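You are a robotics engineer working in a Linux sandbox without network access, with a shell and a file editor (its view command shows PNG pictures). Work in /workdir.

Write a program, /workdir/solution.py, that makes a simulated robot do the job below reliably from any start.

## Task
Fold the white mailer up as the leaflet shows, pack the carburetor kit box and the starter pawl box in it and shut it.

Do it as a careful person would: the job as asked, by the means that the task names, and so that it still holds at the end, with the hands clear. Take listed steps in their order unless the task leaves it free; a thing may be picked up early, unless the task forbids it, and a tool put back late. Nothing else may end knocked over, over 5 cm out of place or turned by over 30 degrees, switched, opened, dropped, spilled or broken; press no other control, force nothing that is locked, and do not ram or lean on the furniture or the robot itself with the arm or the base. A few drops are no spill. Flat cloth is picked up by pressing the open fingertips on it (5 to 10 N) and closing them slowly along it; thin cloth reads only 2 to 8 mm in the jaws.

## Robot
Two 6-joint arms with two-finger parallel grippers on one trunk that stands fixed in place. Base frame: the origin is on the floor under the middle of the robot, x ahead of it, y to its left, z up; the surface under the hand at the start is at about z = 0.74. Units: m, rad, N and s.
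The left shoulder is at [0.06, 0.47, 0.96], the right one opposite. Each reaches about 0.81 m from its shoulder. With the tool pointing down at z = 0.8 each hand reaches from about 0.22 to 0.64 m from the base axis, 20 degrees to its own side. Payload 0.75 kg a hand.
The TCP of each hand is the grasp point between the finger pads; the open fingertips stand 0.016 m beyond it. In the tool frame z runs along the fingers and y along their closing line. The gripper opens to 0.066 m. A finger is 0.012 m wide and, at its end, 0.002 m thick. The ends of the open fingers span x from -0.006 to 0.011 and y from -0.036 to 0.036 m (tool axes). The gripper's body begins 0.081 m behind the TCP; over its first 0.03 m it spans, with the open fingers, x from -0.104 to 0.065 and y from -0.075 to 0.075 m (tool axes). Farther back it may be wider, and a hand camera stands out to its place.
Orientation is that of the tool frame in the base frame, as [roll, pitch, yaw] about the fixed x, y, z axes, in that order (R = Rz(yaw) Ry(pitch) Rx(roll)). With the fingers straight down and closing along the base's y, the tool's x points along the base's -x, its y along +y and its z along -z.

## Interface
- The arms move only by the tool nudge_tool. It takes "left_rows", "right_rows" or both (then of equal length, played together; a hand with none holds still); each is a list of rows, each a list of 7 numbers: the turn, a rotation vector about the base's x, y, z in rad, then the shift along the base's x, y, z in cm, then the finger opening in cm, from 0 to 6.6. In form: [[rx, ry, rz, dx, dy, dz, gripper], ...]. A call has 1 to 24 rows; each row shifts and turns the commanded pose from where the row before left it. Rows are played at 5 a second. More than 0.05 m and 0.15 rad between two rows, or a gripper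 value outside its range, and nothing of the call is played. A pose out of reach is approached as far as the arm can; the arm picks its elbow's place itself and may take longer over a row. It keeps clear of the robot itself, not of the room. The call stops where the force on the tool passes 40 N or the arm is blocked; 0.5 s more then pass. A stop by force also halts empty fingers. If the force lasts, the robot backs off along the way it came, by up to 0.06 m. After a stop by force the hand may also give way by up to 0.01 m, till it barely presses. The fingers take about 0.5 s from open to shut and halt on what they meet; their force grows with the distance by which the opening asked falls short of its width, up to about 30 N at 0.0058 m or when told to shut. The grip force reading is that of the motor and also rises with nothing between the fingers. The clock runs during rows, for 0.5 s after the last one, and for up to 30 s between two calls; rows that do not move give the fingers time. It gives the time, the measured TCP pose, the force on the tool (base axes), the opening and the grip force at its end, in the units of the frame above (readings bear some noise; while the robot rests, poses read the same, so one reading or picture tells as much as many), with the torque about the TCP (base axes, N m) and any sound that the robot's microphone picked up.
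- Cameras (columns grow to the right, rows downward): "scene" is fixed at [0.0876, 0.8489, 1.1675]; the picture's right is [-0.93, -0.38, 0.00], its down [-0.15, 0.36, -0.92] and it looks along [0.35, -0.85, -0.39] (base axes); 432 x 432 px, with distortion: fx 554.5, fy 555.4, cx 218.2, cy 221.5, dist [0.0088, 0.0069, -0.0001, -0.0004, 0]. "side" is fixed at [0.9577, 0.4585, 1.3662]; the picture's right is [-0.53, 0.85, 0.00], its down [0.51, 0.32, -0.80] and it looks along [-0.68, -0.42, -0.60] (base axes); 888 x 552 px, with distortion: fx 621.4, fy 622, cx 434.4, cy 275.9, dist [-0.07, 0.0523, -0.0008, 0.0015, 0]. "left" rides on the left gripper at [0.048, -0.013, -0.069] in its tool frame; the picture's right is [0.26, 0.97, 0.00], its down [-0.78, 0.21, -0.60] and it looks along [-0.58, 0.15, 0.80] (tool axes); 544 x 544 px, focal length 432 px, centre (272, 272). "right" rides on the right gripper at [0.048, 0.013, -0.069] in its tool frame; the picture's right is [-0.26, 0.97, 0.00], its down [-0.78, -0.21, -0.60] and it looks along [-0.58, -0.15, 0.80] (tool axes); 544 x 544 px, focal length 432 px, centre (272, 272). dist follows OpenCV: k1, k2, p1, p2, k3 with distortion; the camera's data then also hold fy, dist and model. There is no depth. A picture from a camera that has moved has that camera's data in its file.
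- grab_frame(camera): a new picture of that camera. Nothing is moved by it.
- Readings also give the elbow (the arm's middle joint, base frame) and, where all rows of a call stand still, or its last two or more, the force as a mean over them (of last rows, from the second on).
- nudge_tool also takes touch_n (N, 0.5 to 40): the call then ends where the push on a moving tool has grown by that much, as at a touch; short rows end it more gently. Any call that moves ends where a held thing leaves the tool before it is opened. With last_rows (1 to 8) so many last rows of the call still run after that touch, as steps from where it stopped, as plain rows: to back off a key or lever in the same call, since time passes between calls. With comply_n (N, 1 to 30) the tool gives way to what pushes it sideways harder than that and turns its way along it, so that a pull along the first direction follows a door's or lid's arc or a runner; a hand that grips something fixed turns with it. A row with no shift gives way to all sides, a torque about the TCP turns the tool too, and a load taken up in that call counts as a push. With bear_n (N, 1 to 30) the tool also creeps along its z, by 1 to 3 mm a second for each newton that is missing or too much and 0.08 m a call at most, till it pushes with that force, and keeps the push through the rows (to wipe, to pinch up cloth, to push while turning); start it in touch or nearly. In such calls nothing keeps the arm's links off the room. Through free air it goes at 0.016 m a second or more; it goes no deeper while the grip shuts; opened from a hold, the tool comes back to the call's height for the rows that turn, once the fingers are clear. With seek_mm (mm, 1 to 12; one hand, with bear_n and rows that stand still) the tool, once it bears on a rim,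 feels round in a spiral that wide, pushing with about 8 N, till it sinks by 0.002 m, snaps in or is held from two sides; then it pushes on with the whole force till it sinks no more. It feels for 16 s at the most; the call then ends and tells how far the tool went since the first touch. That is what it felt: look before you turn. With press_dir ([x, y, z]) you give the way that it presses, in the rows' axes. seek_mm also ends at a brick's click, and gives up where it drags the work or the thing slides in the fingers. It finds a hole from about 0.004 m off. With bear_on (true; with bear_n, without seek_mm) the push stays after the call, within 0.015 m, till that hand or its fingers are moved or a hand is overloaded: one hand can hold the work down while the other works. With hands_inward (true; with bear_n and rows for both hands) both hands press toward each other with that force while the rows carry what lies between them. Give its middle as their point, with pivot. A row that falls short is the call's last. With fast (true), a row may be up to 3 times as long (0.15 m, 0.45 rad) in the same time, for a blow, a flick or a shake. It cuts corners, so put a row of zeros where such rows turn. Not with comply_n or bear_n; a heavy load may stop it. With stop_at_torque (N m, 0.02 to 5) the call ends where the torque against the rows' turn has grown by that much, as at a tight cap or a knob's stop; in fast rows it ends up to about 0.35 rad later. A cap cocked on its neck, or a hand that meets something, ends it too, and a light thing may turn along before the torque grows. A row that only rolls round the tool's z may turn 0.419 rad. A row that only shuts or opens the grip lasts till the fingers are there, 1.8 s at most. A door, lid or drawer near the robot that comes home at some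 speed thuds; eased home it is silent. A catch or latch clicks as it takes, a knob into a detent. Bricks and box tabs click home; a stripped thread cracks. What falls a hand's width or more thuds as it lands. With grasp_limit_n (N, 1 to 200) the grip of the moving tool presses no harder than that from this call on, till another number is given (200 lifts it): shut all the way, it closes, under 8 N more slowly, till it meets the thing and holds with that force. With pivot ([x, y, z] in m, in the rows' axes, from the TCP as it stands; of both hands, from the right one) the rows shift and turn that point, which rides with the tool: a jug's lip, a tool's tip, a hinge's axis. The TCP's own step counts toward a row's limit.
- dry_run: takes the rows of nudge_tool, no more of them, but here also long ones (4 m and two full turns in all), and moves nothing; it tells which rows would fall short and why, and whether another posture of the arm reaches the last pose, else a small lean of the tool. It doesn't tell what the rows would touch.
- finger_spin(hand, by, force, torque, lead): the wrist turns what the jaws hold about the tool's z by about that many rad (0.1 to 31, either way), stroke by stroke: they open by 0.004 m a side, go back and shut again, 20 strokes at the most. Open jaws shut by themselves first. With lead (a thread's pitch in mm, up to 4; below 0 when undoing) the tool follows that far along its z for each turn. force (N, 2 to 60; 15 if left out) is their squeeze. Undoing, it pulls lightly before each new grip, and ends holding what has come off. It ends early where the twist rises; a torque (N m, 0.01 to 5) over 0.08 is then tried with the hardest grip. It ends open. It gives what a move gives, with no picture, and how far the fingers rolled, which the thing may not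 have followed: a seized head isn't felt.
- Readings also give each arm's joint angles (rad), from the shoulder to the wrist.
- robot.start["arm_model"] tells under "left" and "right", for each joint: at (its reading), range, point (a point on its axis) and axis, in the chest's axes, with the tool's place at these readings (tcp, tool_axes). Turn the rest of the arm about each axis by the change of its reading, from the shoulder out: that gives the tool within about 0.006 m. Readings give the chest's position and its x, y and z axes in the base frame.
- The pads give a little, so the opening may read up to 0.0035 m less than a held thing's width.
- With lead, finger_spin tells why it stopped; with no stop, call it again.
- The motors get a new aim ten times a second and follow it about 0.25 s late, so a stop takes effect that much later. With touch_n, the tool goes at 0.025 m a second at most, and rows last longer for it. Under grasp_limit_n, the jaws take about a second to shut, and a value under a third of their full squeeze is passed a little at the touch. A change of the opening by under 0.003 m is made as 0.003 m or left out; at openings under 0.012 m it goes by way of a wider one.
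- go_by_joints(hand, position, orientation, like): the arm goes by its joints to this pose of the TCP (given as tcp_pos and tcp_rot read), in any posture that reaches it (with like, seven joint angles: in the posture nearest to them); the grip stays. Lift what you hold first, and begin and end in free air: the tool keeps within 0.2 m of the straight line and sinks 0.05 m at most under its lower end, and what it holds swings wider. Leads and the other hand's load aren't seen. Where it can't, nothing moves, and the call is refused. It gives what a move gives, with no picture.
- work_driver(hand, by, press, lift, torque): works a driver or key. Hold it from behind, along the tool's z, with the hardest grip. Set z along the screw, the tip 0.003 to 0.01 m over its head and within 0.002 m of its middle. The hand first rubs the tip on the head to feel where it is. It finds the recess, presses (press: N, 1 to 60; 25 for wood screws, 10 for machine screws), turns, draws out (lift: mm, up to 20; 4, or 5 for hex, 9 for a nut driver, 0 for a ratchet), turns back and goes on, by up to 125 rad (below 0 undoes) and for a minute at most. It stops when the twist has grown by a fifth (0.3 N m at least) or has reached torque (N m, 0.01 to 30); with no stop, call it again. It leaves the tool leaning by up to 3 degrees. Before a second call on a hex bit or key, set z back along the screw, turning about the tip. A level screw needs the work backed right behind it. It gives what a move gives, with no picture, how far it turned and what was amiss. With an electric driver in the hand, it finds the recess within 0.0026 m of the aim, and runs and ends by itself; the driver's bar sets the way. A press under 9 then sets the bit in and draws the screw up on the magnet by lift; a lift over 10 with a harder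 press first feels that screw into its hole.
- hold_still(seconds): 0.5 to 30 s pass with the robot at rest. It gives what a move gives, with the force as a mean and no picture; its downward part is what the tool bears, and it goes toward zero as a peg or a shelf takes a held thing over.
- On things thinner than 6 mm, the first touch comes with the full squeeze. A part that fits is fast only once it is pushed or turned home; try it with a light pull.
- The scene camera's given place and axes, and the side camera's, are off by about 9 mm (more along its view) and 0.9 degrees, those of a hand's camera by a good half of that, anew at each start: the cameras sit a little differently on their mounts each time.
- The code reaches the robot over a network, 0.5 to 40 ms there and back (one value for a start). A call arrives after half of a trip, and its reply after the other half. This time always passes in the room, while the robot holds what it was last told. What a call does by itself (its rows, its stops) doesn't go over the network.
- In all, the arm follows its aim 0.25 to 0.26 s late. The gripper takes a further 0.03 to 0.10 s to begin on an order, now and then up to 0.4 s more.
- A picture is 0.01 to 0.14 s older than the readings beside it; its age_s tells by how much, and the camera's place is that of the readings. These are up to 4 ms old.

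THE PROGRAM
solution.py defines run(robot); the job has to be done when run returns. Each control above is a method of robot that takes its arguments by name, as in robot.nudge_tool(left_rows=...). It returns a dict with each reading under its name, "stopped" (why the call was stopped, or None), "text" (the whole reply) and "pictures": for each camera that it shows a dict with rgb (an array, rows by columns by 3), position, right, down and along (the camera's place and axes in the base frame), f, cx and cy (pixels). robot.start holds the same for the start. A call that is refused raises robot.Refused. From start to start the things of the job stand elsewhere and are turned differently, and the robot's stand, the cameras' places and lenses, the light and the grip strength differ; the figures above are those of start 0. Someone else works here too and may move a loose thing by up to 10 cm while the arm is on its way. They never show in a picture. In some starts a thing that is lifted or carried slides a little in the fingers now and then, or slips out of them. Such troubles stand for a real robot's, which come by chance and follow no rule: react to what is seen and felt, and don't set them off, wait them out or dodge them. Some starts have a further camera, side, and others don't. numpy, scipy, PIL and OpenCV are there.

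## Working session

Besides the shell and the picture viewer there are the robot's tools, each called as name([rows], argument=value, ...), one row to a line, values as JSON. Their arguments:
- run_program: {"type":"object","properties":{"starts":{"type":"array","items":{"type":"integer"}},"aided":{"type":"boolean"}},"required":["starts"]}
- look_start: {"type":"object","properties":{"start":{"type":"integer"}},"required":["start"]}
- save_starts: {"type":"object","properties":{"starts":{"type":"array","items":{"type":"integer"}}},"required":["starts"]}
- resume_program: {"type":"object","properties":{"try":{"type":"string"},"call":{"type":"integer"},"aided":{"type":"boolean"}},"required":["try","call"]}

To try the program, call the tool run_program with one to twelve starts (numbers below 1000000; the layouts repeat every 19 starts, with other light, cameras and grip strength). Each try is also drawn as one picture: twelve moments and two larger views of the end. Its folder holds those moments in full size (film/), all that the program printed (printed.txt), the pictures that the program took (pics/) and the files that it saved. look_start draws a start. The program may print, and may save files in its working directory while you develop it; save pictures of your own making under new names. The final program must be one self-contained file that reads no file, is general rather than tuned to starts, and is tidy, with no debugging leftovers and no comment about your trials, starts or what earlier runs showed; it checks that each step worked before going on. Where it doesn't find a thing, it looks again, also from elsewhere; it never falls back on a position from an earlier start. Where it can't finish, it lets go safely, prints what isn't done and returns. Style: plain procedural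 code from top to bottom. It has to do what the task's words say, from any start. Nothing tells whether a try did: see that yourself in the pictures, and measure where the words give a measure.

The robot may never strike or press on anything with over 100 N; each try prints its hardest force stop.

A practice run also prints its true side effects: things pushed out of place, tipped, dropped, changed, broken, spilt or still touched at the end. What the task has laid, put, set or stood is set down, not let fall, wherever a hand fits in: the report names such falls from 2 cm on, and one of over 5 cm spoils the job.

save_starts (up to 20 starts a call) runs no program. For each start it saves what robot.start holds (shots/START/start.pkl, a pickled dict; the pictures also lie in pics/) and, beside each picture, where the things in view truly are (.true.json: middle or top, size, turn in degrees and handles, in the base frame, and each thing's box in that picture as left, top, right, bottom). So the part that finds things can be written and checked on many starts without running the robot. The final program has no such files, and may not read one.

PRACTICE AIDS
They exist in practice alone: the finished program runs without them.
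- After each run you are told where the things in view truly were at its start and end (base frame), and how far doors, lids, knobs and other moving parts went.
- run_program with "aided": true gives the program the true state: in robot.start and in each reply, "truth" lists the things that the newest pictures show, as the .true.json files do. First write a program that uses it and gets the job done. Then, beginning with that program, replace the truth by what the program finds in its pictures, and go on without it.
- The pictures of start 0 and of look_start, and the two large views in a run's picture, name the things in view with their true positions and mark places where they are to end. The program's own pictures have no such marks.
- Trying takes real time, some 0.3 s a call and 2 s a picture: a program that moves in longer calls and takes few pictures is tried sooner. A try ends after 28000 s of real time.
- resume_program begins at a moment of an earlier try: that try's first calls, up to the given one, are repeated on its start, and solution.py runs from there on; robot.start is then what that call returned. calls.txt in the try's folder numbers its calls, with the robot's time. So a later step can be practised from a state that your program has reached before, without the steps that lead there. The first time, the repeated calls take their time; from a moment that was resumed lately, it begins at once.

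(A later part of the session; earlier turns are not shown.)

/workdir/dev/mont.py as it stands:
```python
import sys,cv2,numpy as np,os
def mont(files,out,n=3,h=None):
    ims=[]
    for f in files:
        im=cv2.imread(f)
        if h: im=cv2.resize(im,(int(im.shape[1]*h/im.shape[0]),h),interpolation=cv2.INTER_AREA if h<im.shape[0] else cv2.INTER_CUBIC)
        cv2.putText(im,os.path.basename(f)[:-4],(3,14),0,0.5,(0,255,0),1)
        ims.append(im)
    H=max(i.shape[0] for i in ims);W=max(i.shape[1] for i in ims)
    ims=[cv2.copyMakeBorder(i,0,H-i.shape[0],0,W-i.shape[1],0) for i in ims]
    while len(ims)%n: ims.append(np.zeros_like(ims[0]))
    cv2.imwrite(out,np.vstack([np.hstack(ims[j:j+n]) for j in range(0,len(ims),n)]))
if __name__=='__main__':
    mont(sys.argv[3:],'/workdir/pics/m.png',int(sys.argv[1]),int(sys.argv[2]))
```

```bash
cd /workdir; cat src/b_model.py src/f_fold.py
```

```text
# ---------------------------------------------------------------- the mailer's shape

def mirrored(points, sx=1, sy=1):
    points = [(x * sx, y * sy) for x, y in points]
    return points if sx * sy > 0 else points[::-1]


def blank_panels():
    """name: (parent, point on the crease, its axis, outline), in mm on the flat blank.

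    X runs to the right along the floor, Y toward the lid.
    """
    ear = [(85, 55), (128, 55), (131.5, 58.5), (131.5, 102.5), (107, 117.5), (85, 118.7)]
    panels = {
        "floor": (None, (0, 0), (1, 0), [(-88.2, -51.5), (88.2, -51.5), (88.2, 51.5), (-88.2, 51.5)]),
        "front": ("floor", (0, -51.5), (-1, 0), [(-85, -120.5), (-10, -120.5), (-7, -113.8), (0, -111), (7, -113.8),
                                                 (10, -120.5), (85, -120.5), (85, -51.5), (-85, -51.5)]),
        "back": ("floor", (0, 51.5), (1, 0), [(-85, 51.5), (85, 51.5), (85, 120.7), (-85, 120.7)]),
        "lid": ("back", (0, 120.7), (1, 0), [(-77, 120.7), (77, 120.7), (77, 220.1), (-77, 220.1)]),
        "flap": ("lid", (0, 220.1), (1, 0), [(-72, 220.1), (72, 220.1), (70, 262), (67.5, 272), (60, 279.5), (50, 282),
                                             (-50, 282), (-60, 279.5), (-67.5, 272), (-70, 262)])}
    for hand, side in SIDE.items():
        s = -side
        for name, parent, x, outline in (
                ("front ear", "front", 85, mirrored(ear, 1, -1)),
                ("back ear", "back", 85, ear),
                ("outer", "floor", 88.2, [(88.2, -53), (157.3, -53), (157.3, 53), (88.2, 53)]),
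                ("top", hand + " outer", 157.3, [(157.3, -49.5), (164.1, -49.3), (164.1, 49.3), (157.3, 49.5)]),
                ("inner", hand + " top", 164.1, [(164.1, -49.3), (231.5, -46.2), (231.5, -9), (234.3, -8), (234.3, 8),
                                                 (231.5, 9), (231.5, 46.2), (164.1, 49.3)]),
                ("wing", "lid", 77, [(77, 123), (86, 124), (96, 127.5), (108, 134), (122, 146.5), (136, 164.5),
                                     (136, 191.5), (77, 213.5)])):
            panels[hand + " " + name] = (parent, (x * s, 0), (0, -s), mirrored(outline, s))
    return panels


PANELS = blank_panels()


def panel_frames(place, folds):
    """Each panel's (R, t) from the flat blank (m, z = 0 in mid card) to the base frame."""
    frames = {"floor": (rot(EZ * place[2]), np.array([place[0], place[1], TABLE + CARD / 2]))}
    for name, (parent, point, axis, _) in PANELS.items():
        if parent:
            R0, t0 = frames[parent]
            point, R = np.array([*point, 0]) / 1000, turn([*axis, 0], folds.get(name, 0))
            frames[name] = (R0 @ R, t0 + R0 @ (point - R @ point))
    return frames


def blank_outline(step):
    """Points (m) on the flat blank's rim, with their outward normals."""
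    polygons = [np.array(panel[3], np.float32) for panel in PANELS.values()]
    points, normals = [], []
    for polygon in polygons:
        for a, b in zip(polygon, np.roll(polygon, -1, 0)):
            length = np.linalg.norm(b - a)
            normal, count = np.array([b[1] - a[1], a[0] - b[0]]) / length, max(int(length / step), 1)
            for t in (np.arange(count) + 0.5) / count:
                p = a + (b - a) * t
                beyond = tuple(map(float, p + normal * 5))
                if length > 3 and all(cv2.pointPolygonTest(other, beyond, False) < 0 for other in polygons):
                    points.append([*p / 1000, CARD / 2])
                    normals.append([*normal, 0])
    return np.array(points), np.array(normals)


RIM, RIM_OUT = blank_outline(5)


def at(x, y, z):
    """Base-frame point for mm in the mailer's frame, z from the table."""
    place = NOW["place"]
    return np.array([place[0], place[1], TABLE]) + rot(EZ * place[2]) @ np.array([x, y, z]) / 1000


def pose_at(point, axes):
    """Fingertip pose from a point (mm) and tool axes in the mailer's frame."""
    return at(*point), rot(EZ * NOW["place"][2]) @ axes


def in_mailer(p):
    return (p - at(0, 0, 0)) @ rot(EZ * NOW["place"][2]) * 1000


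# ---------------------------------------------------------------- hands on the mailer

def spot(hand, point, axes, finger=0.0):
    """A pose given for the mailer's right side, mirrored for the left hand.

    The point (mm) lies by finger from the middle of the jaws, along their closing line.
    """
    point = np.array(point, float) - axes[:, 1] * finger
    if hand == "left":
        point, axes = point * [-1, 1, 1], np.diag([-1, 1, 1]) @ axes @ np.diag([1, -1, 1])
    return pose_at(point, axes)


def raised(pose, height):
    return pose[0] + EZ * height / 1000, pose[1]


def drawn_back(pose, distance):
    return pose[0] - pose[1][:, 2] * distance / 1000, pose[1]


def touch_down(hand, pose):
    """Lower the hand to this pose, and on until it is held up. How much higher (mm) that was."""
    move(free=True, **{hand: raised(pose, 20)})
    move(step=5, free=True, **{hand: raised(pose, 12)})
    move(step=5, **{hand: raised(pose, 6)})
    lag = min((tip(hand)[0] - pose[0])[2] * 1000 - 6, 2)
    for depth in (3.5, 6, 8.5, 11):
        move(step=4, **{hand: raised(pose, -depth)})
        height = (tip(hand)[0] - pose[0])[2] * 1000
        if height + depth > max(lag, 0) + 3:
            break
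    return height


def hold_down(hand, x, y, axes, opening, force=12.0):
    """Press the card on the table with both fingertips."""
    pose = spot(hand, (x, y, 4), axes)
    fly(hand, raised(pose, 40), opening)
    pose = ARM[hand]["held"] = raised(pose, touch_down(hand, pose))
    move(step=4, **{hand: pressed(hand, pose, -EZ * force)})


def hold_floor(hand, x, y, lean, force=18.0):
    hold_down(hand, x, y, turn(EX, lean) @ tilted(180, 0, -90), OPEN, force)


def let_go(hand, height=45):
    move(step=20, **{hand: [raised(ARM[hand]["held"], 10), raised(ARM[hand]["held"], height)]})


def pry(hand, edge, spin, radius, height, force):
    """Set one open finger on the table against a panel's side edge, push, and draw the edge up."""
    def at_edge(depth, z):
        return spot(hand, (edge[0] - depth, edge[1], z), tilted(180, 10, spin), -OPEN / 2 * np.sign(spin))

    fly(hand, at_edge(-6, 40), OPEN)
    table = touch_down(hand, at_edge(-6, 0))
    way = unit(at_edge(1, 0)[0] - at_edge(0, 0)[0])
    push = (pressed(hand, at_edge(0, 0), way * force)[0] - at_edge(0, 0)[0]) @ way * 1000
    move(step=3, **{hand: [at_edge(-4, table - 2)] + [at_edge(push, table - 1.5)] * 3})
    trace(("in", round(push)), hand)
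    move(step=2, **{hand: [at_edge(push * (1 - 0.5 * t * t) + radius - np.sqrt(radius ** 2 - (t * height) ** 2), t * height)
                           for t in (0.25, 0.5, 0.75, 1)]})
    trace("up", hand)
    move(step=8, **{hand: [at_edge(-12, height), at_edge(-12, height + 25)]})
    return table


def on_arc(x, hinge, radius, angle, behind=1.4):
    """A point on the outer face of a wall that turns about the level line Y = hinge."""
    c, s = np.cos(np.radians(angle)), np.sin(np.radians(angle))
    return np.array([x, hinge + np.sign(hinge) * (radius * c + behind * s), 1.4 + radius * s - behind * c])


def start_wall(hand, end):
    """Bend an ear of the front (end -1) or back wall (1) up, slide a finger on under the wall, and lift that."""
    def under(angle, out=0.0):
        axes = tilted(180, np.interp(angle, [6, 92], [55, 74]), 90 - max(end, 0) * 0.45 * max(angle - 20, 0))
        point = on_arc(72 + out, 51.5 * end, 56, angle, 1.4 + 3 * np.sin(np.radians(angle)))
        return spot(hand, point, axes, -OPEN / 2)

    hold_floor(OTHER[hand], *((10, -12, 6) if end > 0 else (30, 6, 13)))
    pry(hand, (131.5, 72 if end > 0 else -88), 90 * end, 46.5, 33, 6.5)
    fly(hand, raised(under(3, 75), 30))
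    move(free=True, step=10, **{hand: under(3, 75)})
    move(step=6, **{hand: [under(3, 12), under(6)]})
    trace("under", hand)
    move(step=6, **{hand: [under(angle) for angle in (18, 30, 45, 60, 75, 90, 100)]})
    NOW["reply"] = NOW["robot"].hold_still(seconds=3)
    trace("lift", hand)
    move(step=10, **{hand: [under(70), under(46), under(44, 75), raised(under(44, 75), 40)]})
    let_go(OTHER[hand])
    trace("out", hand)


def push_along(hand, poses, step=6.0, most=0.02):
    """Push through these poses, aiming beyond each by as much as the soft arm fell short of the last."""
    lead = np.zeros(3)
    for pose in poses:
        move(step=step, **{hand: (pose[0] + lead, pose[1])})
        lead += pose[0] - tip(hand)[0]
        lead *= most / max(most, np.linalg.norm(lead))
    trace("push", hand)


def hold_side(hand):
    hold_down(hand, 146, 0, tilted(180, 38, 0), OPEN, 22)


def flatten_back():
    """Fold the back wall right down onto the floor by its lid, so that it springs back to upright."""
    def on_lid(angle, bend, out=0.0):
        slope = np.radians(angle + bend)
        point = on_arc(55, 51.5, 69.2, angle, 0) + [0, 32 * np.cos(slope) + 4 * np.sin(slope), 32 * np.sin(slope) - 4 * np.cos(slope)]
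        axes = tilted(np.interp(angle, [90, 150], [195, 180]), np.interp(angle, [35, 60, 90, 150], [77, 82, 70, 42]), 0)
        return spot("right", point - unit(axes[:, 2] * [1, 1, 0]) * out, axes)

    hold_side("left")
    fly("right", raised(on_lid(34, 0, 95), 15), 0)
    move(free=True, step=10, right=on_lid(34, 0, 95))
    move(step=10, right=on_lid(34, 0))
    trace("behind", "right", "left")
    push_along("right", [on_lid(*angles) for angles in ((48, 2), (66, 3), (84, 4), (102, 5), (120, 6), (134, 8), (141, 10))])
    NOW["reply"] = NOW["robot"].hold_still(seconds=4)
    trace("flat", "right")
    move(step=12, right=[on_lid(angle, 0) for angle in (130, 110, 90, 68)] + [on_lid(64, 0, 80)])
    let_go("left")
    trace("out", "right")


def flatten_front():
    """Fold the front wall right down onto the floor, so that it springs back to upright."""
    def on_front(angle):
        axes = turn(EX, np.interp(angle, [50, 150], [5, 24])) @ tilted(180, 0, 90)
        point = on_arc(-15, -51.5, np.interp(angle, [40, 60, 140], [64, 58, 54]), angle, np.interp(angle, [40, 90, 175], [12, 7, 3]))
        return spot("right", point, axes)

    hold_side("left")
    start = on_front(38)
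    start = (start[0] + at(0, -14, 0) - at(0, 0, 0), start[1])
    fly("right", raised(start, 30), 0)
    move(free=True, step=10, right=start)
    push_along("right", [on_front(angle) for angle in (42, 58, 74, 90, 106, 122, 136, 144)])
    NOW["reply"] = NOW["robot"].hold_still(seconds=4)
    trace("flat", "right")
    move(step=10, right=[on_front(angle) for angle in (125, 100, 70)] + [raised(on_front(60), 70)])
    let_go("left")
    trace("out", "right")


def fold_ear(hand, end):
    """Sweep an ear in about its upright crease, well past square, so that it springs back to square."""
    wall = "back" if end > 0 else "front"

    def by_ear(angle, reach=36.0):
        R, t = panel_frames(np.zeros(3), {wall: NOW["folds"][wall], "right %s ear" % wall: angle})["right %s ear" % wall]
        point = (R @ [(85 + reach) / 1000, 0.081 * end, -0.005] + t - EZ * TABLE) * 1000
        return spot(hand, (*point[:2], 32), tilted(180 + 8 * end * (angle > 90), 62, 0))

    fly(hand, by_ear(-25, 75), 0)
    move(free=True, **{hand: by_ear(-25)})
    push_along(hand, [by_ear(angle) for angle in (10, 45, 75, 100, 120, 138, 150)])
    NOW["reply"] = NOW["robot"].hold_still(seconds=3)
    trace("over", hand)
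    move(step=10, **{hand: [by_ear(120), by_ear(90), by_ear(60), drawn_back(by_ear(60), 30)]})
    NOW["folds"]["%s %s ear" % (hand, wall)] = 85
    trace("out", hand)


def drag(place, reach):
    """Slide the mailer to another place under the pressing fingertips of both hands."""
    start = NOW["place"]
    across = turn(EZ, np.degrees(start[2] - place[2]) / 2) @ EY if reach < 0.12 else at(-1000, 0, 0) - at(0, 0, 0)
    axes = {hand: tilted(-80 * side, 36) for hand, side in SIDE.items()}
    poses = {hand: (at(0, 0, 4) + across * reach * side, axes[hand]) for hand, side in SIDE.items()}
    points = {}
    for hand in SIDE:
        fly(hand, raised(poses[hand], 40), 0)
        touch_down(hand, poses[hand])
        points[hand] = in_mailer(tip(hand)[0])
    lead = {hand: np.zeros(3) for hand in SIDE}
    for t in (0, 0.4, 0.8, 1, 1):
        NOW["place"] = start + (place - start) * t
        move(step=8, **{hand: pressed(hand, (at(*points[hand]) + lead[hand], axes[hand]), -EZ * 9) for hand in SIDE})
        for hand in SIDE:
            lead[hand] = np.clip(lead[hand] + (at(*points[hand]) - tip(hand)[0]) * [1, 1, 0] * (t > 0), -0.02, 0.02)
    move(step=20, **{hand: [raised((at(*points[hand]), axes[hand]), height) for height in (10, 70)] for hand in SIDE})
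```

```bash
cd /workdir; cat src/b_route.py dev/exp.py dev/lib.py dev/show.sh solution.py
```

```text
# ---------------------------------------------------------------- ways through free air

def hand_blocks(hand, opening):
    """The gripper as boxes (low corner, high corner) in the fingertip frame."""
    lens = -13 * SIDE[hand]
    blocks = [[(-24, -77, -117), (26, 77, -90)], [(20, lens - 12, -109), (63, lens + 12, -87)],
              [(-115, -35, -155), (-40, 35, -110)], [(-42, -38, -250), (30, 38, -117)]]
    for x0, x1, y0, y1, z0, z1 in ((-9, 8, 0, 7, -14, 0), (-15, 12, 1, 14, -30, -14),
                                   (-22, 17, 3, 22, -48, -30), (-29, 24, 5, 28, -90, -48)):
        blocks += [[(x0, opening / 2 + y0, z0), (x1, opening / 2 + y1, z1)],
                   [(x0, -opening / 2 - y1, z0), (x1, -opening / 2 - y0, z1)]]
    return np.array(blocks, float) / 1000


def lattice(low, high, step):
    axes = [np.linspace(a, b, int((b - a) / step) + 2) for a, b in zip(low, high)]
    return np.stack(np.meshgrid(*axes), -1).reshape(-1, len(axes))


def forearm_points(hand, q, pose):
    R = rot(EZ * -SIDE[hand] * q[0]) @ rot(EY * q[1])
    elbow, wrist = shoulder(hand) + R @ [0.06, 0, 0.3], pose[0] - pose[1][:, 2] * (HAND + TIP[2])
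    return wrist + np.linspace(0, 1, 7)[:, None] * (elbow - wrist)


def panel_points(outline):
    polygon = np.array(outline, np.float32)
    points = [p for p in lattice(polygon.min(0), polygon.max(0), 14)
              if cv2.pointPolygonTest(polygon, (float(p[0]), float(p[1])), False) >= 0]
    return np.c_[np.vstack([points, polygon]) / 1000, np.zeros(len(points) + len(polygon))]


PANEL_POINTS = {name: panel_points(panel[3]) for name, panel in PANELS.items()}


def obstacles(hand):
    """Points on the mailer, the small boxes and the other arm, and each point's radius."""
    other = OTHER[hand]
    p, R = pose = tip(other)
    points = [p + lattice(*block, 0.025) @ R.T for block in hand_blocks(other, gap(other))]
    if NOW["place"] is not None:
        points += [t + PANEL_POINTS[name] @ R.T for name, (R, t) in panel_frames(NOW["place"], NOW["folds"]).items()]
    for box in NOW["boxes"].values():
        points.append(box["middle"] + lattice(-box["size"] / 2, box["size"] / 2, 0.02) @ rot(EZ * box["yaw"]).T)
    points = np.vstack(points + [forearm_points(other, joints(other), pose)])
    return points, np.r_[np.zeros(len(points) - 7), np.full(7, 0.05)]


def room(hand, q, blocks, points, radii):
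    """How far (m) the arm at these joint angles is from everything else."""
    p, R = pose = tip_from_joints(hand, q)
    near = np.linalg.norm(points - p + R[:, 2] * 0.11, axis=1) < 0.23
    local = ((points[near] - p) @ R)[:, None]
    beyond = np.maximum(blocks[:, 0] - local, local - blocks[:, 1])
    gaps = np.linalg.norm(np.maximum(beyond, 0), axis=2) + np.minimum(beyond.max(2), 0) - radii[near, None]
    arm = np.linalg.norm(points[:, None] - forearm_points(hand, q, pose), axis=2) - radii[:, None] - 0.045
    picks = np.array(np.meshgrid([0, 1], [0, 1], [0, 1])).reshape(3, -1).T
    x, _, z = (p + blocks[:, picks, [0, 1, 2]].reshape(-1, 3) @ R.T).T
    return min(gaps.min(initial=1), arm.min(), z.min() - TABLE - 0.005, np.maximum(x - 0.17, z - 0.825).min(),
               (NOW["leaflet"] + 0.3 * (z - TABLE) - x).min())


def travel(a, b):
    """Roughly how far (m) the hand's parts go between two sets of joint angles."""
    return np.linalg.norm((b - a) * [0.5, 0.5, 0.45, 0.2, 0.25, 0.14])


def route(hand, start, end, opening):
    """Joint angles to pass on a clear way, by two random trees that grow toward each other."""
    blocks, (points, radii) = hand_blocks(hand, opening), obstacles(hand)
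    ends = [(q, room(hand, q, blocks, points, radii) - 0.003) for q in (start, end)]

    def clear(a, b):
        count = int(travel(a, b) / 0.012) + 1
        for q in a + (b - a) * np.arange(1, count + 1)[:, None] / count:
            needed = min([0.025] + [space + 0.2 * travel(q, tight) for tight, space in ends])
            if room(hand, q, blocks, points, radii) < needed:
                return False
        return True

    if clear(start, end):
        return [start, end]
    random, trees = np.random.default_rng(0), [[[start]], [[end]]]
    for k in range(1200):
        mine, theirs = trees[k % 2], trees[1 - k % 2]
        target = start + (end - start) * random.uniform() + random.normal(size=6) * [0.3, 0.25, 0.3, 0.3, 0.3, 0.3]
        target = np.clip(target, [-3, -3, 0.5, -2.7, 0.25, -2.95], [3, 3, 2.6, 2.7, 2.0, 2.95])
        branch = min(mine, key=lambda way: travel(way[-1], target))
        new = branch[-1] + (target - branch[-1]) * min(1, random.uniform(0.03, 0.15) / travel(branch[-1], target))
        if not clear(branch[-1], new):
            continue
        mine.append(branch + [new])
        meeting = min(theirs, key=lambda way: travel(way[-1], new))
        if clear(new, meeting[-1]):
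            way = mine[-1] + meeting[::-1] if k % 2 == 0 else meeting + mine[-1][::-1]
            short = [0]
            while short[-1] < len(way) - 1:
                short.append(next(i for i in range(len(way) - 1, short[-1], -1)
                                  if i == short[-1] + 1 or clear(way[short[-1]], way[i])))
            return [way[i] for i in short]
    raise Stuck("no clear way for the %s hand" % hand)


def fly(hand, pose, opening=None):
    """Through free air and round what stands in the way, joint by joint."""
    opening = ARM[hand]["grip"] if opening is None else opening
    way = route(hand, joints_for_tip(hand, ARM[hand]["goal"]), joints_for_tip(hand, pose),
                opening if opening > 0 else max(gap(hand), 0) * (ARM[hand]["grip"] == 0))
    path = []
    for a, b in zip(way, way[1:]):
        poses = [tip_from_joints(hand, a + (b - a) * t) for t in np.linspace(0, 1, 9)]
        count = 2 + int(8 * max(max(np.linalg.norm(u[0] - v[0]) / 0.03, np.linalg.norm(rotvec(u[1] @ v[1].T)) / 0.115)
                                for u, v in zip(poses, poses[1:])))
        path += [tip_from_joints(hand, a + (b - a) * t) for t in [*np.arange(1, count) / count, 1 - 0.3 / count, 1]]
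    if not play({hand: path}, {hand: opening}, free=True):
        raise Stuck("the %s hand was stopped on its way" % hand)
from lib import *
import lib
LOG=open('log.txt','w')
def pr(*a):
    print(*[np.round(x,1).tolist() if isinstance(x,np.ndarray) else (round(float(x),3) if isinstance(x,(float,np.floating)) else x) for x in a],file=LOG,flush=True)
def short(n): return ''.join(w[0] for w in n.split()).upper() if ' ' in n else n
def T(*names):
    pl,f,th=truth_of(NOW['truth'])
    s=' '.join(f'{short(n)}={v:.{int(abs(v)<6)}f}' for n,v in f.items() if (not names and abs(v)>3.5) or any(k in n for k in names))
    if pl is not None:
        d=in_mailer(np.array(th['white mailer']['centre'])+[*NOW['toff'][:2],0]); s+=f" |d {d[0]:.0f} {d[1]:.0f} {d[2]:.0f} {np.degrees(pl[2]-NOW['place'][2]):.0f} t{th['white mailer']['tilt']}"
    return s
def H(h): 
    r=NOW['reply']; p=in_mailer(tip(h)[0]); g=in_mailer(ARM[h]['goal'][0])
    return f"{h[0]}:({p[0]:.0f},{p[1]:.0f},{p[2]:.1f}) e({p[0]-g[0]:.0f},{p[1]-g[1]:.0f},{p[2]-g[2]:.0f}) F{np.round(np.array(r[h+'_wrist_force'])@rot(EZ*NOW['place'][2])).astype(int).tolist()}".replace(', ',',')+(' STOP '+r['stopped'][:60] if r['stopped'] else '')
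def setup(robot,tag):
    begin(Proxy(robot)); fn=f'/workdir/dev/cal_{tag}.pkl'
    if os.path.exists(fn):
        c=pickle.load(open(fn,'rb'))
        for h in SIDE: ARM[h].update(cal=c[h][0],mount=c[h][1]); ARM[h]['goal']=tip(h)
        NOW['place']=c['place']
        away()
    else:
        e=calibrate(); pr('cal',e,NOW['place'].tolist()); 
        for h in SIDE: pr(h,ARM[h]['cal']*1000)
        pickle.dump(dict(place=NOW['place'],**{h:(ARM[h]['cal'],ARM[h]['mount']) for h in SIDE}),open(fn,'wb'))
    t=truth_of(robot.start['truth'])[0]; NOW['toff']=NOW['place']-t
def true_place():
    pl=truth_of(NOW['truth'])[0]; return pl+NOW['toff']

def finger(x,y,z,R,opening=66.0):
    """pose that puts the lower finger's end at x,y,z"""
    p,A=pose_at((x,y,z),R); return p+A[:,1]*opening/2000*np.sign(A[2,1]),A
def FH(h,opening=66.0):
    p,A=tip(h); g,B=ARM[h]['goal']; s=np.sign(B[2,1]); p=in_mailer(p-A[:,1]*opening/2000*s); g=in_mailer(g-B[:,1]*opening/2000*s)
    return f"{h[0]}f:({p[0]:.0f},{p[1]:.0f},{p[2]:.1f}) e({p[0]-g[0]:.0f},{p[1]-g[1]:.0f},{p[2]-g[2]:.1f}) F{np.round(np.array(NOW['reply'][h+'_wrist_force'])@rot(EZ*NOW['place'][2])).astype(int).tolist()}".replace(', ',',')

import copy
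class Proxy:
    def __init__(s,robot,n=0): s.r=robot; s.start=robot.start; s.Refused=robot.Refused; s.n=n; s.log=[]
    def __getattr__(s,name):
        f=getattr(s.r,name)
        def g(**k):
            s.n+=1; r=f(**k)
            if name=='nudge_tool':
                s.log.append(({h:ARM[h]['command'] for h in SIDE},{a:b for a,b in r.items() if a not in('pictures','truth')}))
                snd=[l for l in r['text'].split('\n') if 'sound' in l.lower() or 'click' in l.lower()]
                if snd: pr('SOUND',snd)
                if any('out of reach' in k for k in r): pr('REACH',[k for k in r if 'out of reach' in k][0][:40])
                if r['stopped']: pr('STOPPED',r['stopped'][:100])
            if 'truth' in r: NOW['truth']=r['truth']
            return r
        return g
def ck(name):
    pr('CK',name,NOW['robot'].n,'t',NOW['reply']['t'])
    pickle.dump((NOW['robot'].n,{k:v for k,v in NOW.items() if k not in('robot','views')},ARM),open(f'/workdir/dev/ck_{name}.pkl','wb'))
def resume(robot,name):
    n,now,arm=pickle.load(open(f'/workdir/dev/ck_{name}.pkl','rb'))
    NOW.update(folds={},boxes={},leaflet=0.62); NOW.update(now); ARM.update(arm); NOW['robot']=Proxy(robot,n)
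def dump(): pickle.dump((NOW['robot'].log,ARM),open('calls.pkl','wb'))
def FM(f): return rot(EZ*NOW['place'][2])@np.array(f,float)
def hold(s): NOW['reply']=NOW['robot'].hold_still(seconds=s)
def EH(side='right'):
    f=truth_of(NOW['truth'])[1]; a=np.radians(np.cumsum([f.get(side+' '+n,np.nan) for n in('outer','top','inner')]))
    return f"edge {88.2+np.cos(a)@[69.1,6.8,67.4]:.1f},{np.sin(a)@[69.1,6.8,67.4]:.1f}"
def trace(tag,*hands):
    pr(' ',tag,*[H(h) for h in hands],T())
lib.trace=trace
def look(cam='side'):
    snap('scene'); a=NOW['truth']; snap(cam); NOW['truth']=a+NOW['truth']; NOW['place']=true_place(); NOW['folds'].update(truth_of(NOW['truth'])[1]); pr('LOOK',NOW['place']*[1000,1000,57.3],T().split('|')[0])

def F(n): return truth_of(NOW['truth'])[1].get(n,np.nan)
def away():
    for h in SIDE: fly(h,park_pose(h))

_play=lib.play
def dev_play(paths,grips=None,free=False,**o):
    import inspect
    where=[f'{f.function}:{f.lineno}' for f in inspect.stack()[1:5] if f.function not in('move','fly','<module>')][:1]
    for h,path in paths.items():
        if OTHER[h] in paths: continue
        pl,bx,lf=NOW['place'],NOW['boxes'],NOW['leaflet']; NOW.update(place=None,boxes={},leaflet=9)
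        pts,rad=obstacles(h); lib.TABLE=0
        g=ARM[h]['grip'] if not grips or h not in grips else float(np.broadcast_to(grips[h],len(path))[-1])
        qs=np.array([joints_for_tip(h,p) for p in path])
        c=min(room(h,q,hand_blocks(h,g),pts,rad) for q in qs[::-2])
        lib.TABLE=0.74; NOW.update(place=pl,boxes=bx,leaflet=lf)
        if c<0.008: pr('   TIGHT',h,where,round(c*1000))
        if qs[:,2].min()<0.5 or abs(qs[:,3]).max()>2.75 or qs[:,4].min()<0.22 or qs[:,4].max()>2.05 or abs(qs[:,5]).max()>2.97: pr('   JOINTS',h,where,qs[:,2:].min(0),qs[:,2:].max(0))
    return _play(paths,grips,free,**o)
lib.play=dev_play
import glob as _g
for _f in sorted(_g.glob('/workdir/src/[a-y]_*.py')): exec(compile(open(_f).read(),_f,'exec'),globals())
import pickle,json,os,time
np.set_printoptions(suppress=True,linewidth=200,precision=3)
TN={'front wall':'front','back wall':'back','lid':'lid','tuck flap':'flap'}
for _w in SIDE: TN.update({_w+' front ear':_w+' front ear',_w+' back ear':_w+' back ear',_w+' outer wall':_w+' outer',_w+' wall top':_w+' top',_w+' inner wall':_w+' inner',_w+' lid wing':_w+' wing'})
def truth_of(things):
    th={t['name']:t for t in things}; m=th.get('white mailer')
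    return (np.array([*m['centre'][:2],np.radians(m['yaw'])]) if m else None),{TN[n[13:]]:t['now'] for n,t in th.items() if 'now' in t},th
def shot_truth(i):
    return truth_of([t for f in _g.glob(f'/workdir/shots/{i}/pics/*.true.json') for t in json.load(open(f))['things']])
#!/bin/bash
# usage: show.sh [n pics] [cols] [height]
d=$(ls -dt /workdir/runs/*/ | head -1); cd $d; echo $d; cat log.txt
[ -n "$1" ] && cd pics && python3 /workdir/dev/mont.py ${2:-3} ${3:-400} $(ls *.png | sort -n | tail -$1)
exit 0
import sys
sys.path.insert(0,'/workdir/dev')
from exp import *
def run(robot):
    resume(robot,'s5')
    drag(np.array([0.36,0,-np.pi/2]),0.15); look(); ck('s6')
    for h in ('right','left'):
        hold_side(OTHER[h]); fold_ear(h,1); fold_ear(h,-1); let_go(OTHER[h]); look(); ck('e'+h)
    away(); look(); ck('s7')
```

```bash
cd /workdir; cat src/c_see.py src/d_cal.py; cat dev/off.py; cat dev/clear.py | head -70; cat dev/mont.py
```

```text
# ---------------------------------------------------------------- cameras

def camera_as_read(picture):
    axes = np.c_[picture["right"], picture["down"], picture["along"]]
    return np.array(picture["position"], float), Rotation.from_matrix(axes).as_matrix()


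def project(points, camera, picture):
    local = (points - camera[0]) @ camera[1]
    depth = np.maximum(local[..., 2], 1e-3)
    x, y = local[..., 0] / depth, local[..., 1] / depth
    if "dist" in picture:
        k1, k2, p1, p2, k3 = picture["dist"]
        r = np.minimum(x * x + y * y, 1.2)
        m = 1 + k1 * r + k2 * r * r + k3 * r ** 3
        x, y = x * m + 2 * p1 * x * y + p2 * (r + 2 * x * x), y * m + p1 * (r + 2 * y * y) + 2 * p2 * x * y
    return np.stack([x * picture["f"] + picture["cx"] - 0.5,
                     y * picture.get("fy", picture["f"]) + picture["cy"] - 0.5], -1)


def sample(image, uv):
    return map_coordinates(image, [uv[..., 1], uv[..., 0]], order=1, mode="nearest")


def inside(uv, picture, margin=3):
    height, width = picture["rgb"].shape[:2]
    return (uv.min(-1) > margin) & (uv[..., 0] < width - 1 - margin) & (uv[..., 1] < height - 1 - margin)


def nominal_mount(hand):
    """The hand camera's pose in the fingertip frame, as designed."""
    s = SIDE[hand]
    axes = np.c_[[0.256 * s, 0.9666, 0], [-0.7757, 0.2056 * s, -0.5967], [-0.5768, 0.1528 * s, 0.8024]]
    return np.array([0.0478, -0.0127 * s, -0.0692]) - TIP, Rotation.from_matrix(axes).as_matrix()


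def hand_camera(hand, q, cal=None):
    cal = ARM[hand]["cal"] if cal is None else cal
    p, R = tip_from_joints(hand, q, cal)
    place, axes = ARM[hand]["mount"]
    return p + R @ place, R @ rot(cal[12:15]) @ axes


def snap(name):
    """A new picture; a hand's picture carries the joint readings and the finger opening."""
    picture = dict(NOW["robot"].grab_frame(camera=name)["pictures"][name], name=name)
    if name in SIDE:
        picture.update(joints=joints(name), gap=gap(name))
    return picture


def camera_of(picture):
    if picture["name"] in SIDE:
        return hand_camera(picture["name"], picture["joints"])
    return NOW.get(picture["name"]) or camera_as_read(picture)


def strongest_steps(image, uv, normals, reach, skip=None):
    """Along each normal, where the image falls most steeply, and by how much."""
    s = np.arange(-reach - 2, reach + 2.1, 0.5)
    spots = uv[:, None] + normals[:, None] * s[None, :, None]
    values = sample(image, spots)
    fall, s = values[:, :-4] - values[:, 4:], s[2:-2]
    if skip is not None:
        fall[sample(skip, spots)[:, 2:-2] > 0] = 0
    best = np.argmax(fall * (1 - 0.3 * np.abs(s) / (reach + 2)), 1)
    top = fall[np.arange(len(best)), best]
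    weight = np.maximum(fall - 0.6 * top[:, None], 0) * (np.abs(np.arange(len(s)) - best[:, None]) < 5)
    return uv + normals * ((weight * s).sum(1) / (weight.sum(1) + 1e-9))[:, None], top


def finger_edges(picture, mount):
    """Pixels on the fingers' outlines near their ends, with outward normals."""
    corners = np.array([[8.5, 2.3, 0], [16.6, 19.8, -40], [8.5, 0, 0], [-1.3, 0, 0], [-15.7, 4.1, -40]])
    points, normals = [], []
    for s in (-1, 1):
        ends = (corners + [-TIP[0] * 1000, picture["gap"] / 2, 0]) * [1, s, 1] / 1000
        for a, b, sign, count in ((0, 1, 1, 12), (2, 3, -1, 6), (3, 4, -1, 12)):
            uv = project(ends[a] + (ends[b] - ends[a]) * np.linspace(0.1, 0.8, count)[:, None], mount, picture)
            along = unit(uv[-1] - uv[0])
            points.append(uv)
            normals.append(np.tile(np.array([along[1], -along[0]]) * s * sign, (count, 1)))
    return np.vstack(points), np.vstack(normals)


def fit_mount(hand, pictures):
    """Where the camera sits on the hand, from the open fingers' outlines in its pictures."""
    place, axes = nominal_mount(hand)
    picture = pictures[0]
    red = np.percentile([p["rgb"][..., 0] for p in pictures], 75, axis=0)
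    dark = -cv2.GaussianBlur(np.minimum(red, 130).astype(np.float32), (0, 0), 0.8)
    x = np.zeros(6)

    def mount(x):
        return place + x[:3] * 0.004, rot(x[3:] * 0.007) @ axes

    for reach in (70, 50, 30, 15, 8, 4, 3):
        uv, normals = finger_edges(picture, mount(x))
        found, fall = strongest_steps(dark, uv, normals, reach)
        good = (fall > 12) & inside(uv, picture)
        x = least_squares(lambda x: np.r_[((finger_edges(picture, mount(x))[0] - found) * normals).sum(1)[good]
                                          / max(reach / 6, 0.5), x], x, loss="soft_l1").x
    ARM[hand]["mount"] = mount(x)


def finger_mask(picture):
    """Where the picture's own fingers may be."""
    mask = np.zeros(picture["rgb"].shape[:2], np.uint8)
    if picture["name"] in SIDE:
        body = np.array([[-6.5, -1, 1.5], [6.5, -1, 1.5], [-6.5, 4, 1.5], [6.5, 4, 1.5], [-24, 2, -50], [18, 2, -50],
                         [-24, 26, -50], [18, 26, -50], [-33, 2, -75], [20, 2, -62], [-33, 36, -75], [20, 36, -62]])
        for s in (-1, 1):
            uv = project((body + [0, picture["gap"] / 2, 0]) * [1, s, 1] / 1000, ARM[picture["name"]]["mount"], picture)
            cv2.fillConvexPoly(mask, cv2.convexHull(np.clip(uv, -5000, 5000).astype(np.int32)), 1)
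    return mask


def from_above(picture, camera, xs, ys, height):
    """The picture laid on a level plane (rows along ys, columns along xs), and where it is valid."""
    gx, gy = np.meshgrid(xs, ys)
    points = np.dstack([gx, gy, np.full_like(gx, height)])
    uv = project(points, camera, picture).astype(np.float32)
    rgb = cv2.remap(cv2.GaussianBlur(picture["rgb"], (0, 0), 0.8), uv[..., 0], uv[..., 1], cv2.INTER_LINEAR)
    hidden = cv2.remap(finger_mask(picture), uv[..., 0], uv[..., 1], cv2.INTER_NEAREST)
    ahead = (points - camera[0]) @ camera[1][:, 2] > 0.02
    return rgb.astype(np.float32), inside(uv, picture) & ahead & (hidden == 0)


# ---------------------------------------------------------------- the flat blank

def search_blank(picture, camera, near=None):
    """The flat blank's place (x, y, yaw) whose rim best parts pale card from brown wood."""
    cell = 0.004
    xs, ys = np.arange(-0.15, 0.9, cell), np.arange(-0.7, 0.7, cell)
    rgb, valid = from_above(picture, camera, xs, ys, TABLE + CARD)
    valid &= rgb[..., 0] > 45
    pale = np.log((rgb[..., 2] + 6) / (rgb[..., 0] + 6))
    weight = cv2.GaussianBlur(valid.astype(np.float32), (0, 0), 1.5)
    pale = cv2.GaussianBlur(pale * valid, (0, 0), 1.5) / (weight + 1e-3)
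    slope = np.dstack([cv2.Sobel(pale, -1, 1, 0), cv2.Sobel(pale, -1, 0, 1)]) / 8
    slope *= ((weight > 0.8) / np.maximum(np.linalg.norm(slope, axis=2), 0.05))[..., None]
    half, best = 75, (-1.0, None)
    yaws = np.arange(-180, 180, 3.0) if near is None else np.degrees(near[2]) + np.arange(-21, 22, 3.0)
    gx, gy = np.meshgrid(xs[half:-half], ys[half:-half])
    allowed = gx > 0.12 if near is None else np.hypot(gx - near[0], gy - near[1]) < 0.13
    for yaw in yaws:
        R = turn(EZ, yaw)
        spots = np.round((RIM @ R.T)[:, :2] / cell).astype(int) + half
        pattern = np.zeros((2 * half + 1, 2 * half + 1, 2), np.float32)
        pattern[spots[:, 1], spots[:, 0]] = -(RIM_OUT @ R.T)[:, :2]
        score = cv2.matchTemplate(slope.astype(np.float32), pattern, cv2.TM_CCORR) * allowed / len(RIM)
        k = np.unravel_index(score.argmax(), score.shape)
        if score[k] > best[0]:
            best = (float(score[k]), np.array([gx[k], gy[k], np.radians(yaw)]))
    return best


def fit_camera_to_blank(picture, camera, place, reaches=(30, 20, 12, 8, 5, 4, 3)):
    """The camera's pose in the blank's frame, its covariance and the count of rim points that fit."""
    R, t = panel_frames(place, {})["floor"]
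    start = (R.T @ (camera[0] - t), R.T @ camera[1])
    rgb = picture["rgb"].astype(np.float32)
    blue = cv2.GaussianBlur(np.log(rgb[..., 2] + 8), (0, 0), 0.8)
    skip = finger_mask(picture) | cv2.dilate((cv2.blur(rgb[..., 0], (3, 3)) < 40).astype(np.uint8), np.ones((5, 5)))
    x = np.zeros(6)

    def moved(x):
        return start[0] + x[:3], rot(x[3:]) @ start[1]

    for reach in reaches:
        uv = project(RIM, moved(x), picture)
        along = project(RIM + np.cross(EZ, RIM_OUT) * 1e-3, moved(x), picture) - uv
        normals = -np.c_[along[:, 1], -along[:, 0]] / (np.linalg.norm(along, axis=1)[:, None] + 1e-9)
        facing = ((moved(x)[0] - RIM) * RIM_OUT).sum(1) > 0
        rim = RIM - np.outer(facing, EZ) * CARD * 0.3
        found, fall = strongest_steps(blue, uv, normals, reach, skip)
        seen = inside(uv, picture) & (sample(skip, uv) == 0)
        good = seen & (fall > 0.15)
        if good.sum() < 25:
            return None
        scale = max(reach / 6, 0.5) * np.where(facing[good], 3.0, 1.0)
        fit = least_squares(lambda x: np.r_[((project(rim[good], moved(x), picture) - found[good])
                                             * normals[good]).sum(1) / scale, x[:3] / 0.02, x[3:] / 0.08],
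                            x, loss="cauchy", x_scale=[0.01] * 3 + [0.03] * 3)
        x = fit.x
    fitting = int((np.abs(fit.fun[:-6]) < 2.5).sum())
    if fitting < 0.6 * seen.sum():
        return None
    return moved(x), np.linalg.inv(fit.jac.T @ fit.jac) * 4, fitting


def fit_arms(views, place):
    """Both arms' calibration and the blank's place, from pictures with known poses over the blank."""
    spread = np.array([0.02] * 3 + [0.07] * 3 + [0.005] * 3 + [0.001] * 3 + [0.005] * 3)
    weights = [np.linalg.inv(np.linalg.cholesky(cov + np.diag([4e-4 ** 2] * 3 + [1.5e-3 ** 2] * 3)))
               for _, _, cov in views]

    def unpack(x):
        both = np.r_[np.zeros(6), x[30:33] * 0.005, np.zeros(6)]
        return ({"left": x[:15] * spread + both, "right": x[15:30] * spread + both},
                place + x[33:] * [0.05, 0.05, 0.2])

    def errors(x):
        cals, where = unpack(x)
        R, t = rot(EZ * where[2]), np.array([where[0], where[1], TABLE + CARD / 2])
        out = [x]
        for (picture, seen, _), weight in zip(views, weights):
            p, axes = hand_camera(picture["name"], picture["joints"], cals[picture["name"]])
            out.append(weight @ np.r_[R.T @ (p - t) - seen[0], rotvec(R.T @ axes @ seen[1].T)])
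        return np.concatenate(out)

    x = least_squares(errors, np.zeros(36), max_nfev=8).x
    fit = least_squares(errors, x, loss="soft_l1", f_scale=2.0, max_nfev=25)
    cals, NOW["place"] = unpack(fit.x)
    for hand in SIDE:
        ARM[hand]["cal"] = cals[hand]
        ARM[hand]["goal"] = tip_from_joints(hand, ARM[hand]["aim"])
    return np.linalg.norm(fit.fun[36:].reshape(-1, 6), axis=1)


# ---------------------------------------------------------------- first look and calibration

def park_pose(hand):
    return np.array([0.32, 0.36 * SIDE[hand], 0.97]), tilted(-20 * SIDE[hand], 0)


def heading(hand, point):
    d = point - shoulder(hand)
    return np.degrees(np.arctan2(d[1], d[0]))


def view_pose(hand, target, axes, distance):
    """The fingertip pose with these axes whose camera looks at target from that distance."""
    place, camera_axes = ARM[hand]["mount"]
    return target - axes @ camera_axes[:, 2] * distance - axes @ place, axes


def hand_points(pose, opening=OPEN):
    """Corners of the fingers and the gripper's body."""
    half = opening / 2
    corners = [[x, s * (half + y), z] for s in (-1, 1)
               for x, y, z in ((-5, 2, 0), (5, 2, 0), (-30, 30, -68), (18, 30, -68))]
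    corners += [[x, s * y, z] for s in (-1, 1)
                for x, y, z in ((-30, 75, -97), (62, 40, -97), (20, 75, -97), (-108, 25, -97), (-108, 25, -150))]
    return pose[0] + np.array(corners) / 1000 @ pose[1].T


def roomy(hand, pose):
    """In reach, and clear of the robot's own platform and of the leaflet."""
    points = hand_points(pose)
    rise = np.maximum(points[:, 2] - TABLE, 0)
    return (reachable(hand, pose) and np.all((points[:, 0] > 0.185) | (points[:, 2] > 0.87))
            and np.all(points[:, 0] < 0.56 + 0.3 * rise))


def calibrate():
    """Find the flat blank, and learn from pictures of it where the hands truly are."""
    for hand in SIDE:
        ARM[hand]["mount"] = nominal_mount(hand)
    for hand in SIDE:
        fly(hand, park_pose(hand), OPEN)
    fixed = [snap(name) for name in ("scene", "side") if name in NOW["robot"].start["pictures"]]
    score, NOW["place"] = max((search_blank(p, camera_of(p)) for p in fixed), key=lambda found: found[0])
    views = []
    for hand, s in SIDE.items():
        pictures = []
        for veer, tilt, spin, distance in ((0, 0, 0, 0.36), (-25, 25, 90, 0.33), (25, 42, 130, 0.3), (20, 30, 60, 0.24),
                                           (0, 10, -45, 0.24), (25, 25, -90, 0.33), (-25, 42, -130, 0.3),
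                                           (0, 30, -110, 0.22)):
            for back in (0, 0.04, 0.08, 0.12):
                target = at(0, 45, 0) + [0, s * back, 0]
                pose = view_pose(hand, target, tilted(heading(hand, target) + veer * s, tilt, spin * s), distance)
                if roomy(hand, pose):
                    fly(hand, pose)
                    pictures.append(snap(hand))
                    break
        fly(hand, park_pose(hand))
        fit_mount(hand, pictures)
        for picture in pictures:
            camera = camera_of(picture)
            place = search_blank(picture, camera, NOW["place"])[1]
            fit = fit_camera_to_blank(picture, camera, place)
            if fit:
                views.append((picture, fit[0], fit[1]))
    NOW["views"] = views
    return fit_arms(views, NOW["place"])
"""Fake robot for offline checks of the motions."""
import os,sys
sys.path.insert(0,'/workdir/dev'); os.chdir('/workdir/pics')
import exp
from exp import *
import clear
exp.LOG=sys.stdout
class Fake:
    def hold_still(s,**k): return NOW['reply']
WORST={}; WATCH=[None]
def fake_play(paths,grips=None,free=False,**o):
    for h,p in paths.items():
        ARM[h]['goal']=p[-1]; ARM[h]['aim']=joints_for_tip(h,p[-1])
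        if grips and h in grips: ARM[h]['grip']=float(np.broadcast_to(grips[h],len(p))[-1])
    return True
exp._play=fake_play
lib.tip=lambda h:ARM[h]['goal']; lib.joints=lambda h:joints_for_tip(h,ARM[h]['goal']); lib.gap=lambda h:ARM[h]['grip']
lib.trace=lambda *a:None; lib.pressed=lambda h,p,f:p; lib.settle=lambda *a,**k:None
def _td(h,p): lib.move(**{h:p}); return 0
lib.touch_down=_td
def start(x=0.37,y=0,yaw=-104,folds={},leaflet=0.58):
    clear.offline(x,y,yaw); NOW.update(robot=Fake(),reply={'stopped':None},folds=dict(folds),boxes={},leaflet=leaflet)
    for h in SIDE: ARM[h].update(goal=park_pose(h),grip=66)
def rep(tag,folds={},limit=8,**poses):
    clear.report(tag,{h:p[0] for h,p in poses.items()},{h:p[1] for h,p in poses.items()},dict(NOW['folds'],**folds),limit)
from lib import *
from scipy.spatial import ConvexHull
import itertools
def box(x,y,z): return np.array(list(itertools.product(x,y,z)),float)
def parts(hand,gap):
    P={}
    for s in(-1,1):
        f=[[x,s*(gap/2+y),z] for z,xs,ys in((0,(-5,5),(0,2.3)),(-50,(-24,18),(5,25)),(-62,(-30,26),(6,28)),(-92,(-23,18),(7,28))) for x in xs for y in ys]
        P['f+' if s>0 else 'f-']=np.array(f,float)
    c=-13*SIDE[hand]
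    P.update(rail=box((-24,26),(-77,77),(-90,-117)),cam=box((20,63),(c-12,c+12),(-87,-109)),block=box((-115,-40),(-35,35),(-110,-155)),motor=box((-42,20),(-38,38),(-117,-230)))
    return P
_c={}
def hulls(hand,gap):
    k=(hand,round(gap))
    if k not in _c:
        out={}
        for n,v in parts(hand,gap).items():
            h=ConvexHull(v); pts=[a+(b-a)*t for s in h.simplices for a,b in itertools.combinations(v[s],2) for t in np.linspace(0,1,9)]
            out[n]=(np.unique(np.round(h.equations,5),axis=0),np.unique(np.round(pts,1),axis=0))
        _c[k]=out
    return _c[k]
PP={}
for n,(_,_,_,poly) in PANELS.items():
    poly=np.array(poly,np.float32); lo,hi=poly.min(0),poly.max(0)
    g=[(x,y) for x in np.arange(lo[0],hi[0],5) for y in np.arange(lo[1],hi[1],5) if cv2.pointPolygonTest(poly,(float(x),float(y)),False)>0]
    g+=[a+(b-a)*t for a,b in zip(poly,np.roll(poly,-1,0)) for t in np.linspace(0,1,int(np.linalg.norm(b-a)/3)+2)]
    PP[n]=np.c_[np.array(g),np.zeros(len(g))]/1000
def sd(pts,pose,eq): 
    l=(pts-pose[0])@pose[1]*1000; return (l@eq[:,:3].T+eq[:,3]).max(1).min()
def clearance(poses,gaps,place=None,folds=None,skip=()):
    out={}
    def put(k,v): out[k]=min(out.get(k,1e9),v)
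    W={h:{n:poses[h][0]+p/1000@poses[h][1].T for n,(e,p) in hulls(h,gaps[h]).items()} for h in poses}
    for h in poses:
        for n,p in W[h].items():
            if n[0]!='f': put(f'{h[0]}.{n}/table',(p[:,2].min()-TABLE)*1000)
            put(f'{h[0]}.{n}/platform',np.maximum(p[:,0]-0.17,p[:,2]-0.825).min()*1000)
    if len(poses)==2:
        for a,b in(('left','right'),('right','left')):
            for n,(e,_) in hulls(a,gaps[a]).items():
                for m,p in W[b].items(): put(f'l.{n}/r.{m}' if a=='left' else f'l.{m}/r.{n}',sd(p,poses[a],e))
    if folds is not None:
        for name,(R,t) in panel_frames(place,folds).items():
            pts=PP[name]@R.T+t
            for h in poses:
                for n,(e,_) in hulls(h,gaps[h]).items():
                    if n[0]=='f' and pts[:,2].max()<TABLE+0.003: continue
                    put(f'{h[0]}.{n}/{name}',sd(pts,poses[h],e)-1.4)
    return out
def qinfo(h,pose):
    q=joints_for_tip(h,pose); return f"{h[0]}q[{q[2]:.1f} {q[3]:.1f} {q[4]:.1f} {q[5]:.1f}]"
def report(tag,poses,gaps,folds,limit=12):
    c=clearance(poses,gaps,NOW['place'],folds)
    print(tag,*[qinfo(h,p) for h,p in poses.items()],' '.join(f'{k}={v:.0f}' for k,v in sorted(c.items(),key=lambda kv:kv[1])[:7] if v<limit))
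def offline(x=0.36,y=0,yaw=-90):
    for h in SIDE: ARM[h]=dict(cal=np.zeros(15),mount=nominal_mount(h))
    NOW['place']=np.array([x,y,np.radians(yaw)])
import sys,cv2,numpy as np,os
def mont(files,out,n=3,h=None):
    ims=[]
    for f in files:
        im=cv2.imread(f)
        if h: im=cv2.resize(im,(int(im.shape[1]*h/im.shape[0]),h),interpolation=cv2.INTER_AREA if h<im.shape[0] else cv2.INTER_CUBIC)
        cv2.putText(im,os.path.basename(f)[:-4],(3,14),0,0.5,(0,255,0),1)
        ims.append(im)
    H=max(i.shape[0] for i in ims);W=max(i.shape[1] for i in ims)
    ims=[cv2.copyMakeBorder(i,0,H-i.shape[0],0,W-i.shape[1],0) for i in ims]
    while len(ims)%n: ims.append(np.zeros_like(ims[0]))
    cv2.imwrite(out,np.vstack([np.hstack(ims[j:j+n]) for j in range(0,len(ims),n)]))
if __name__=='__main__':
    mont(sys.argv[3:],'/workdir/pics/m.png',int(sys.argv[1]),int(sys.argv[2]))
```

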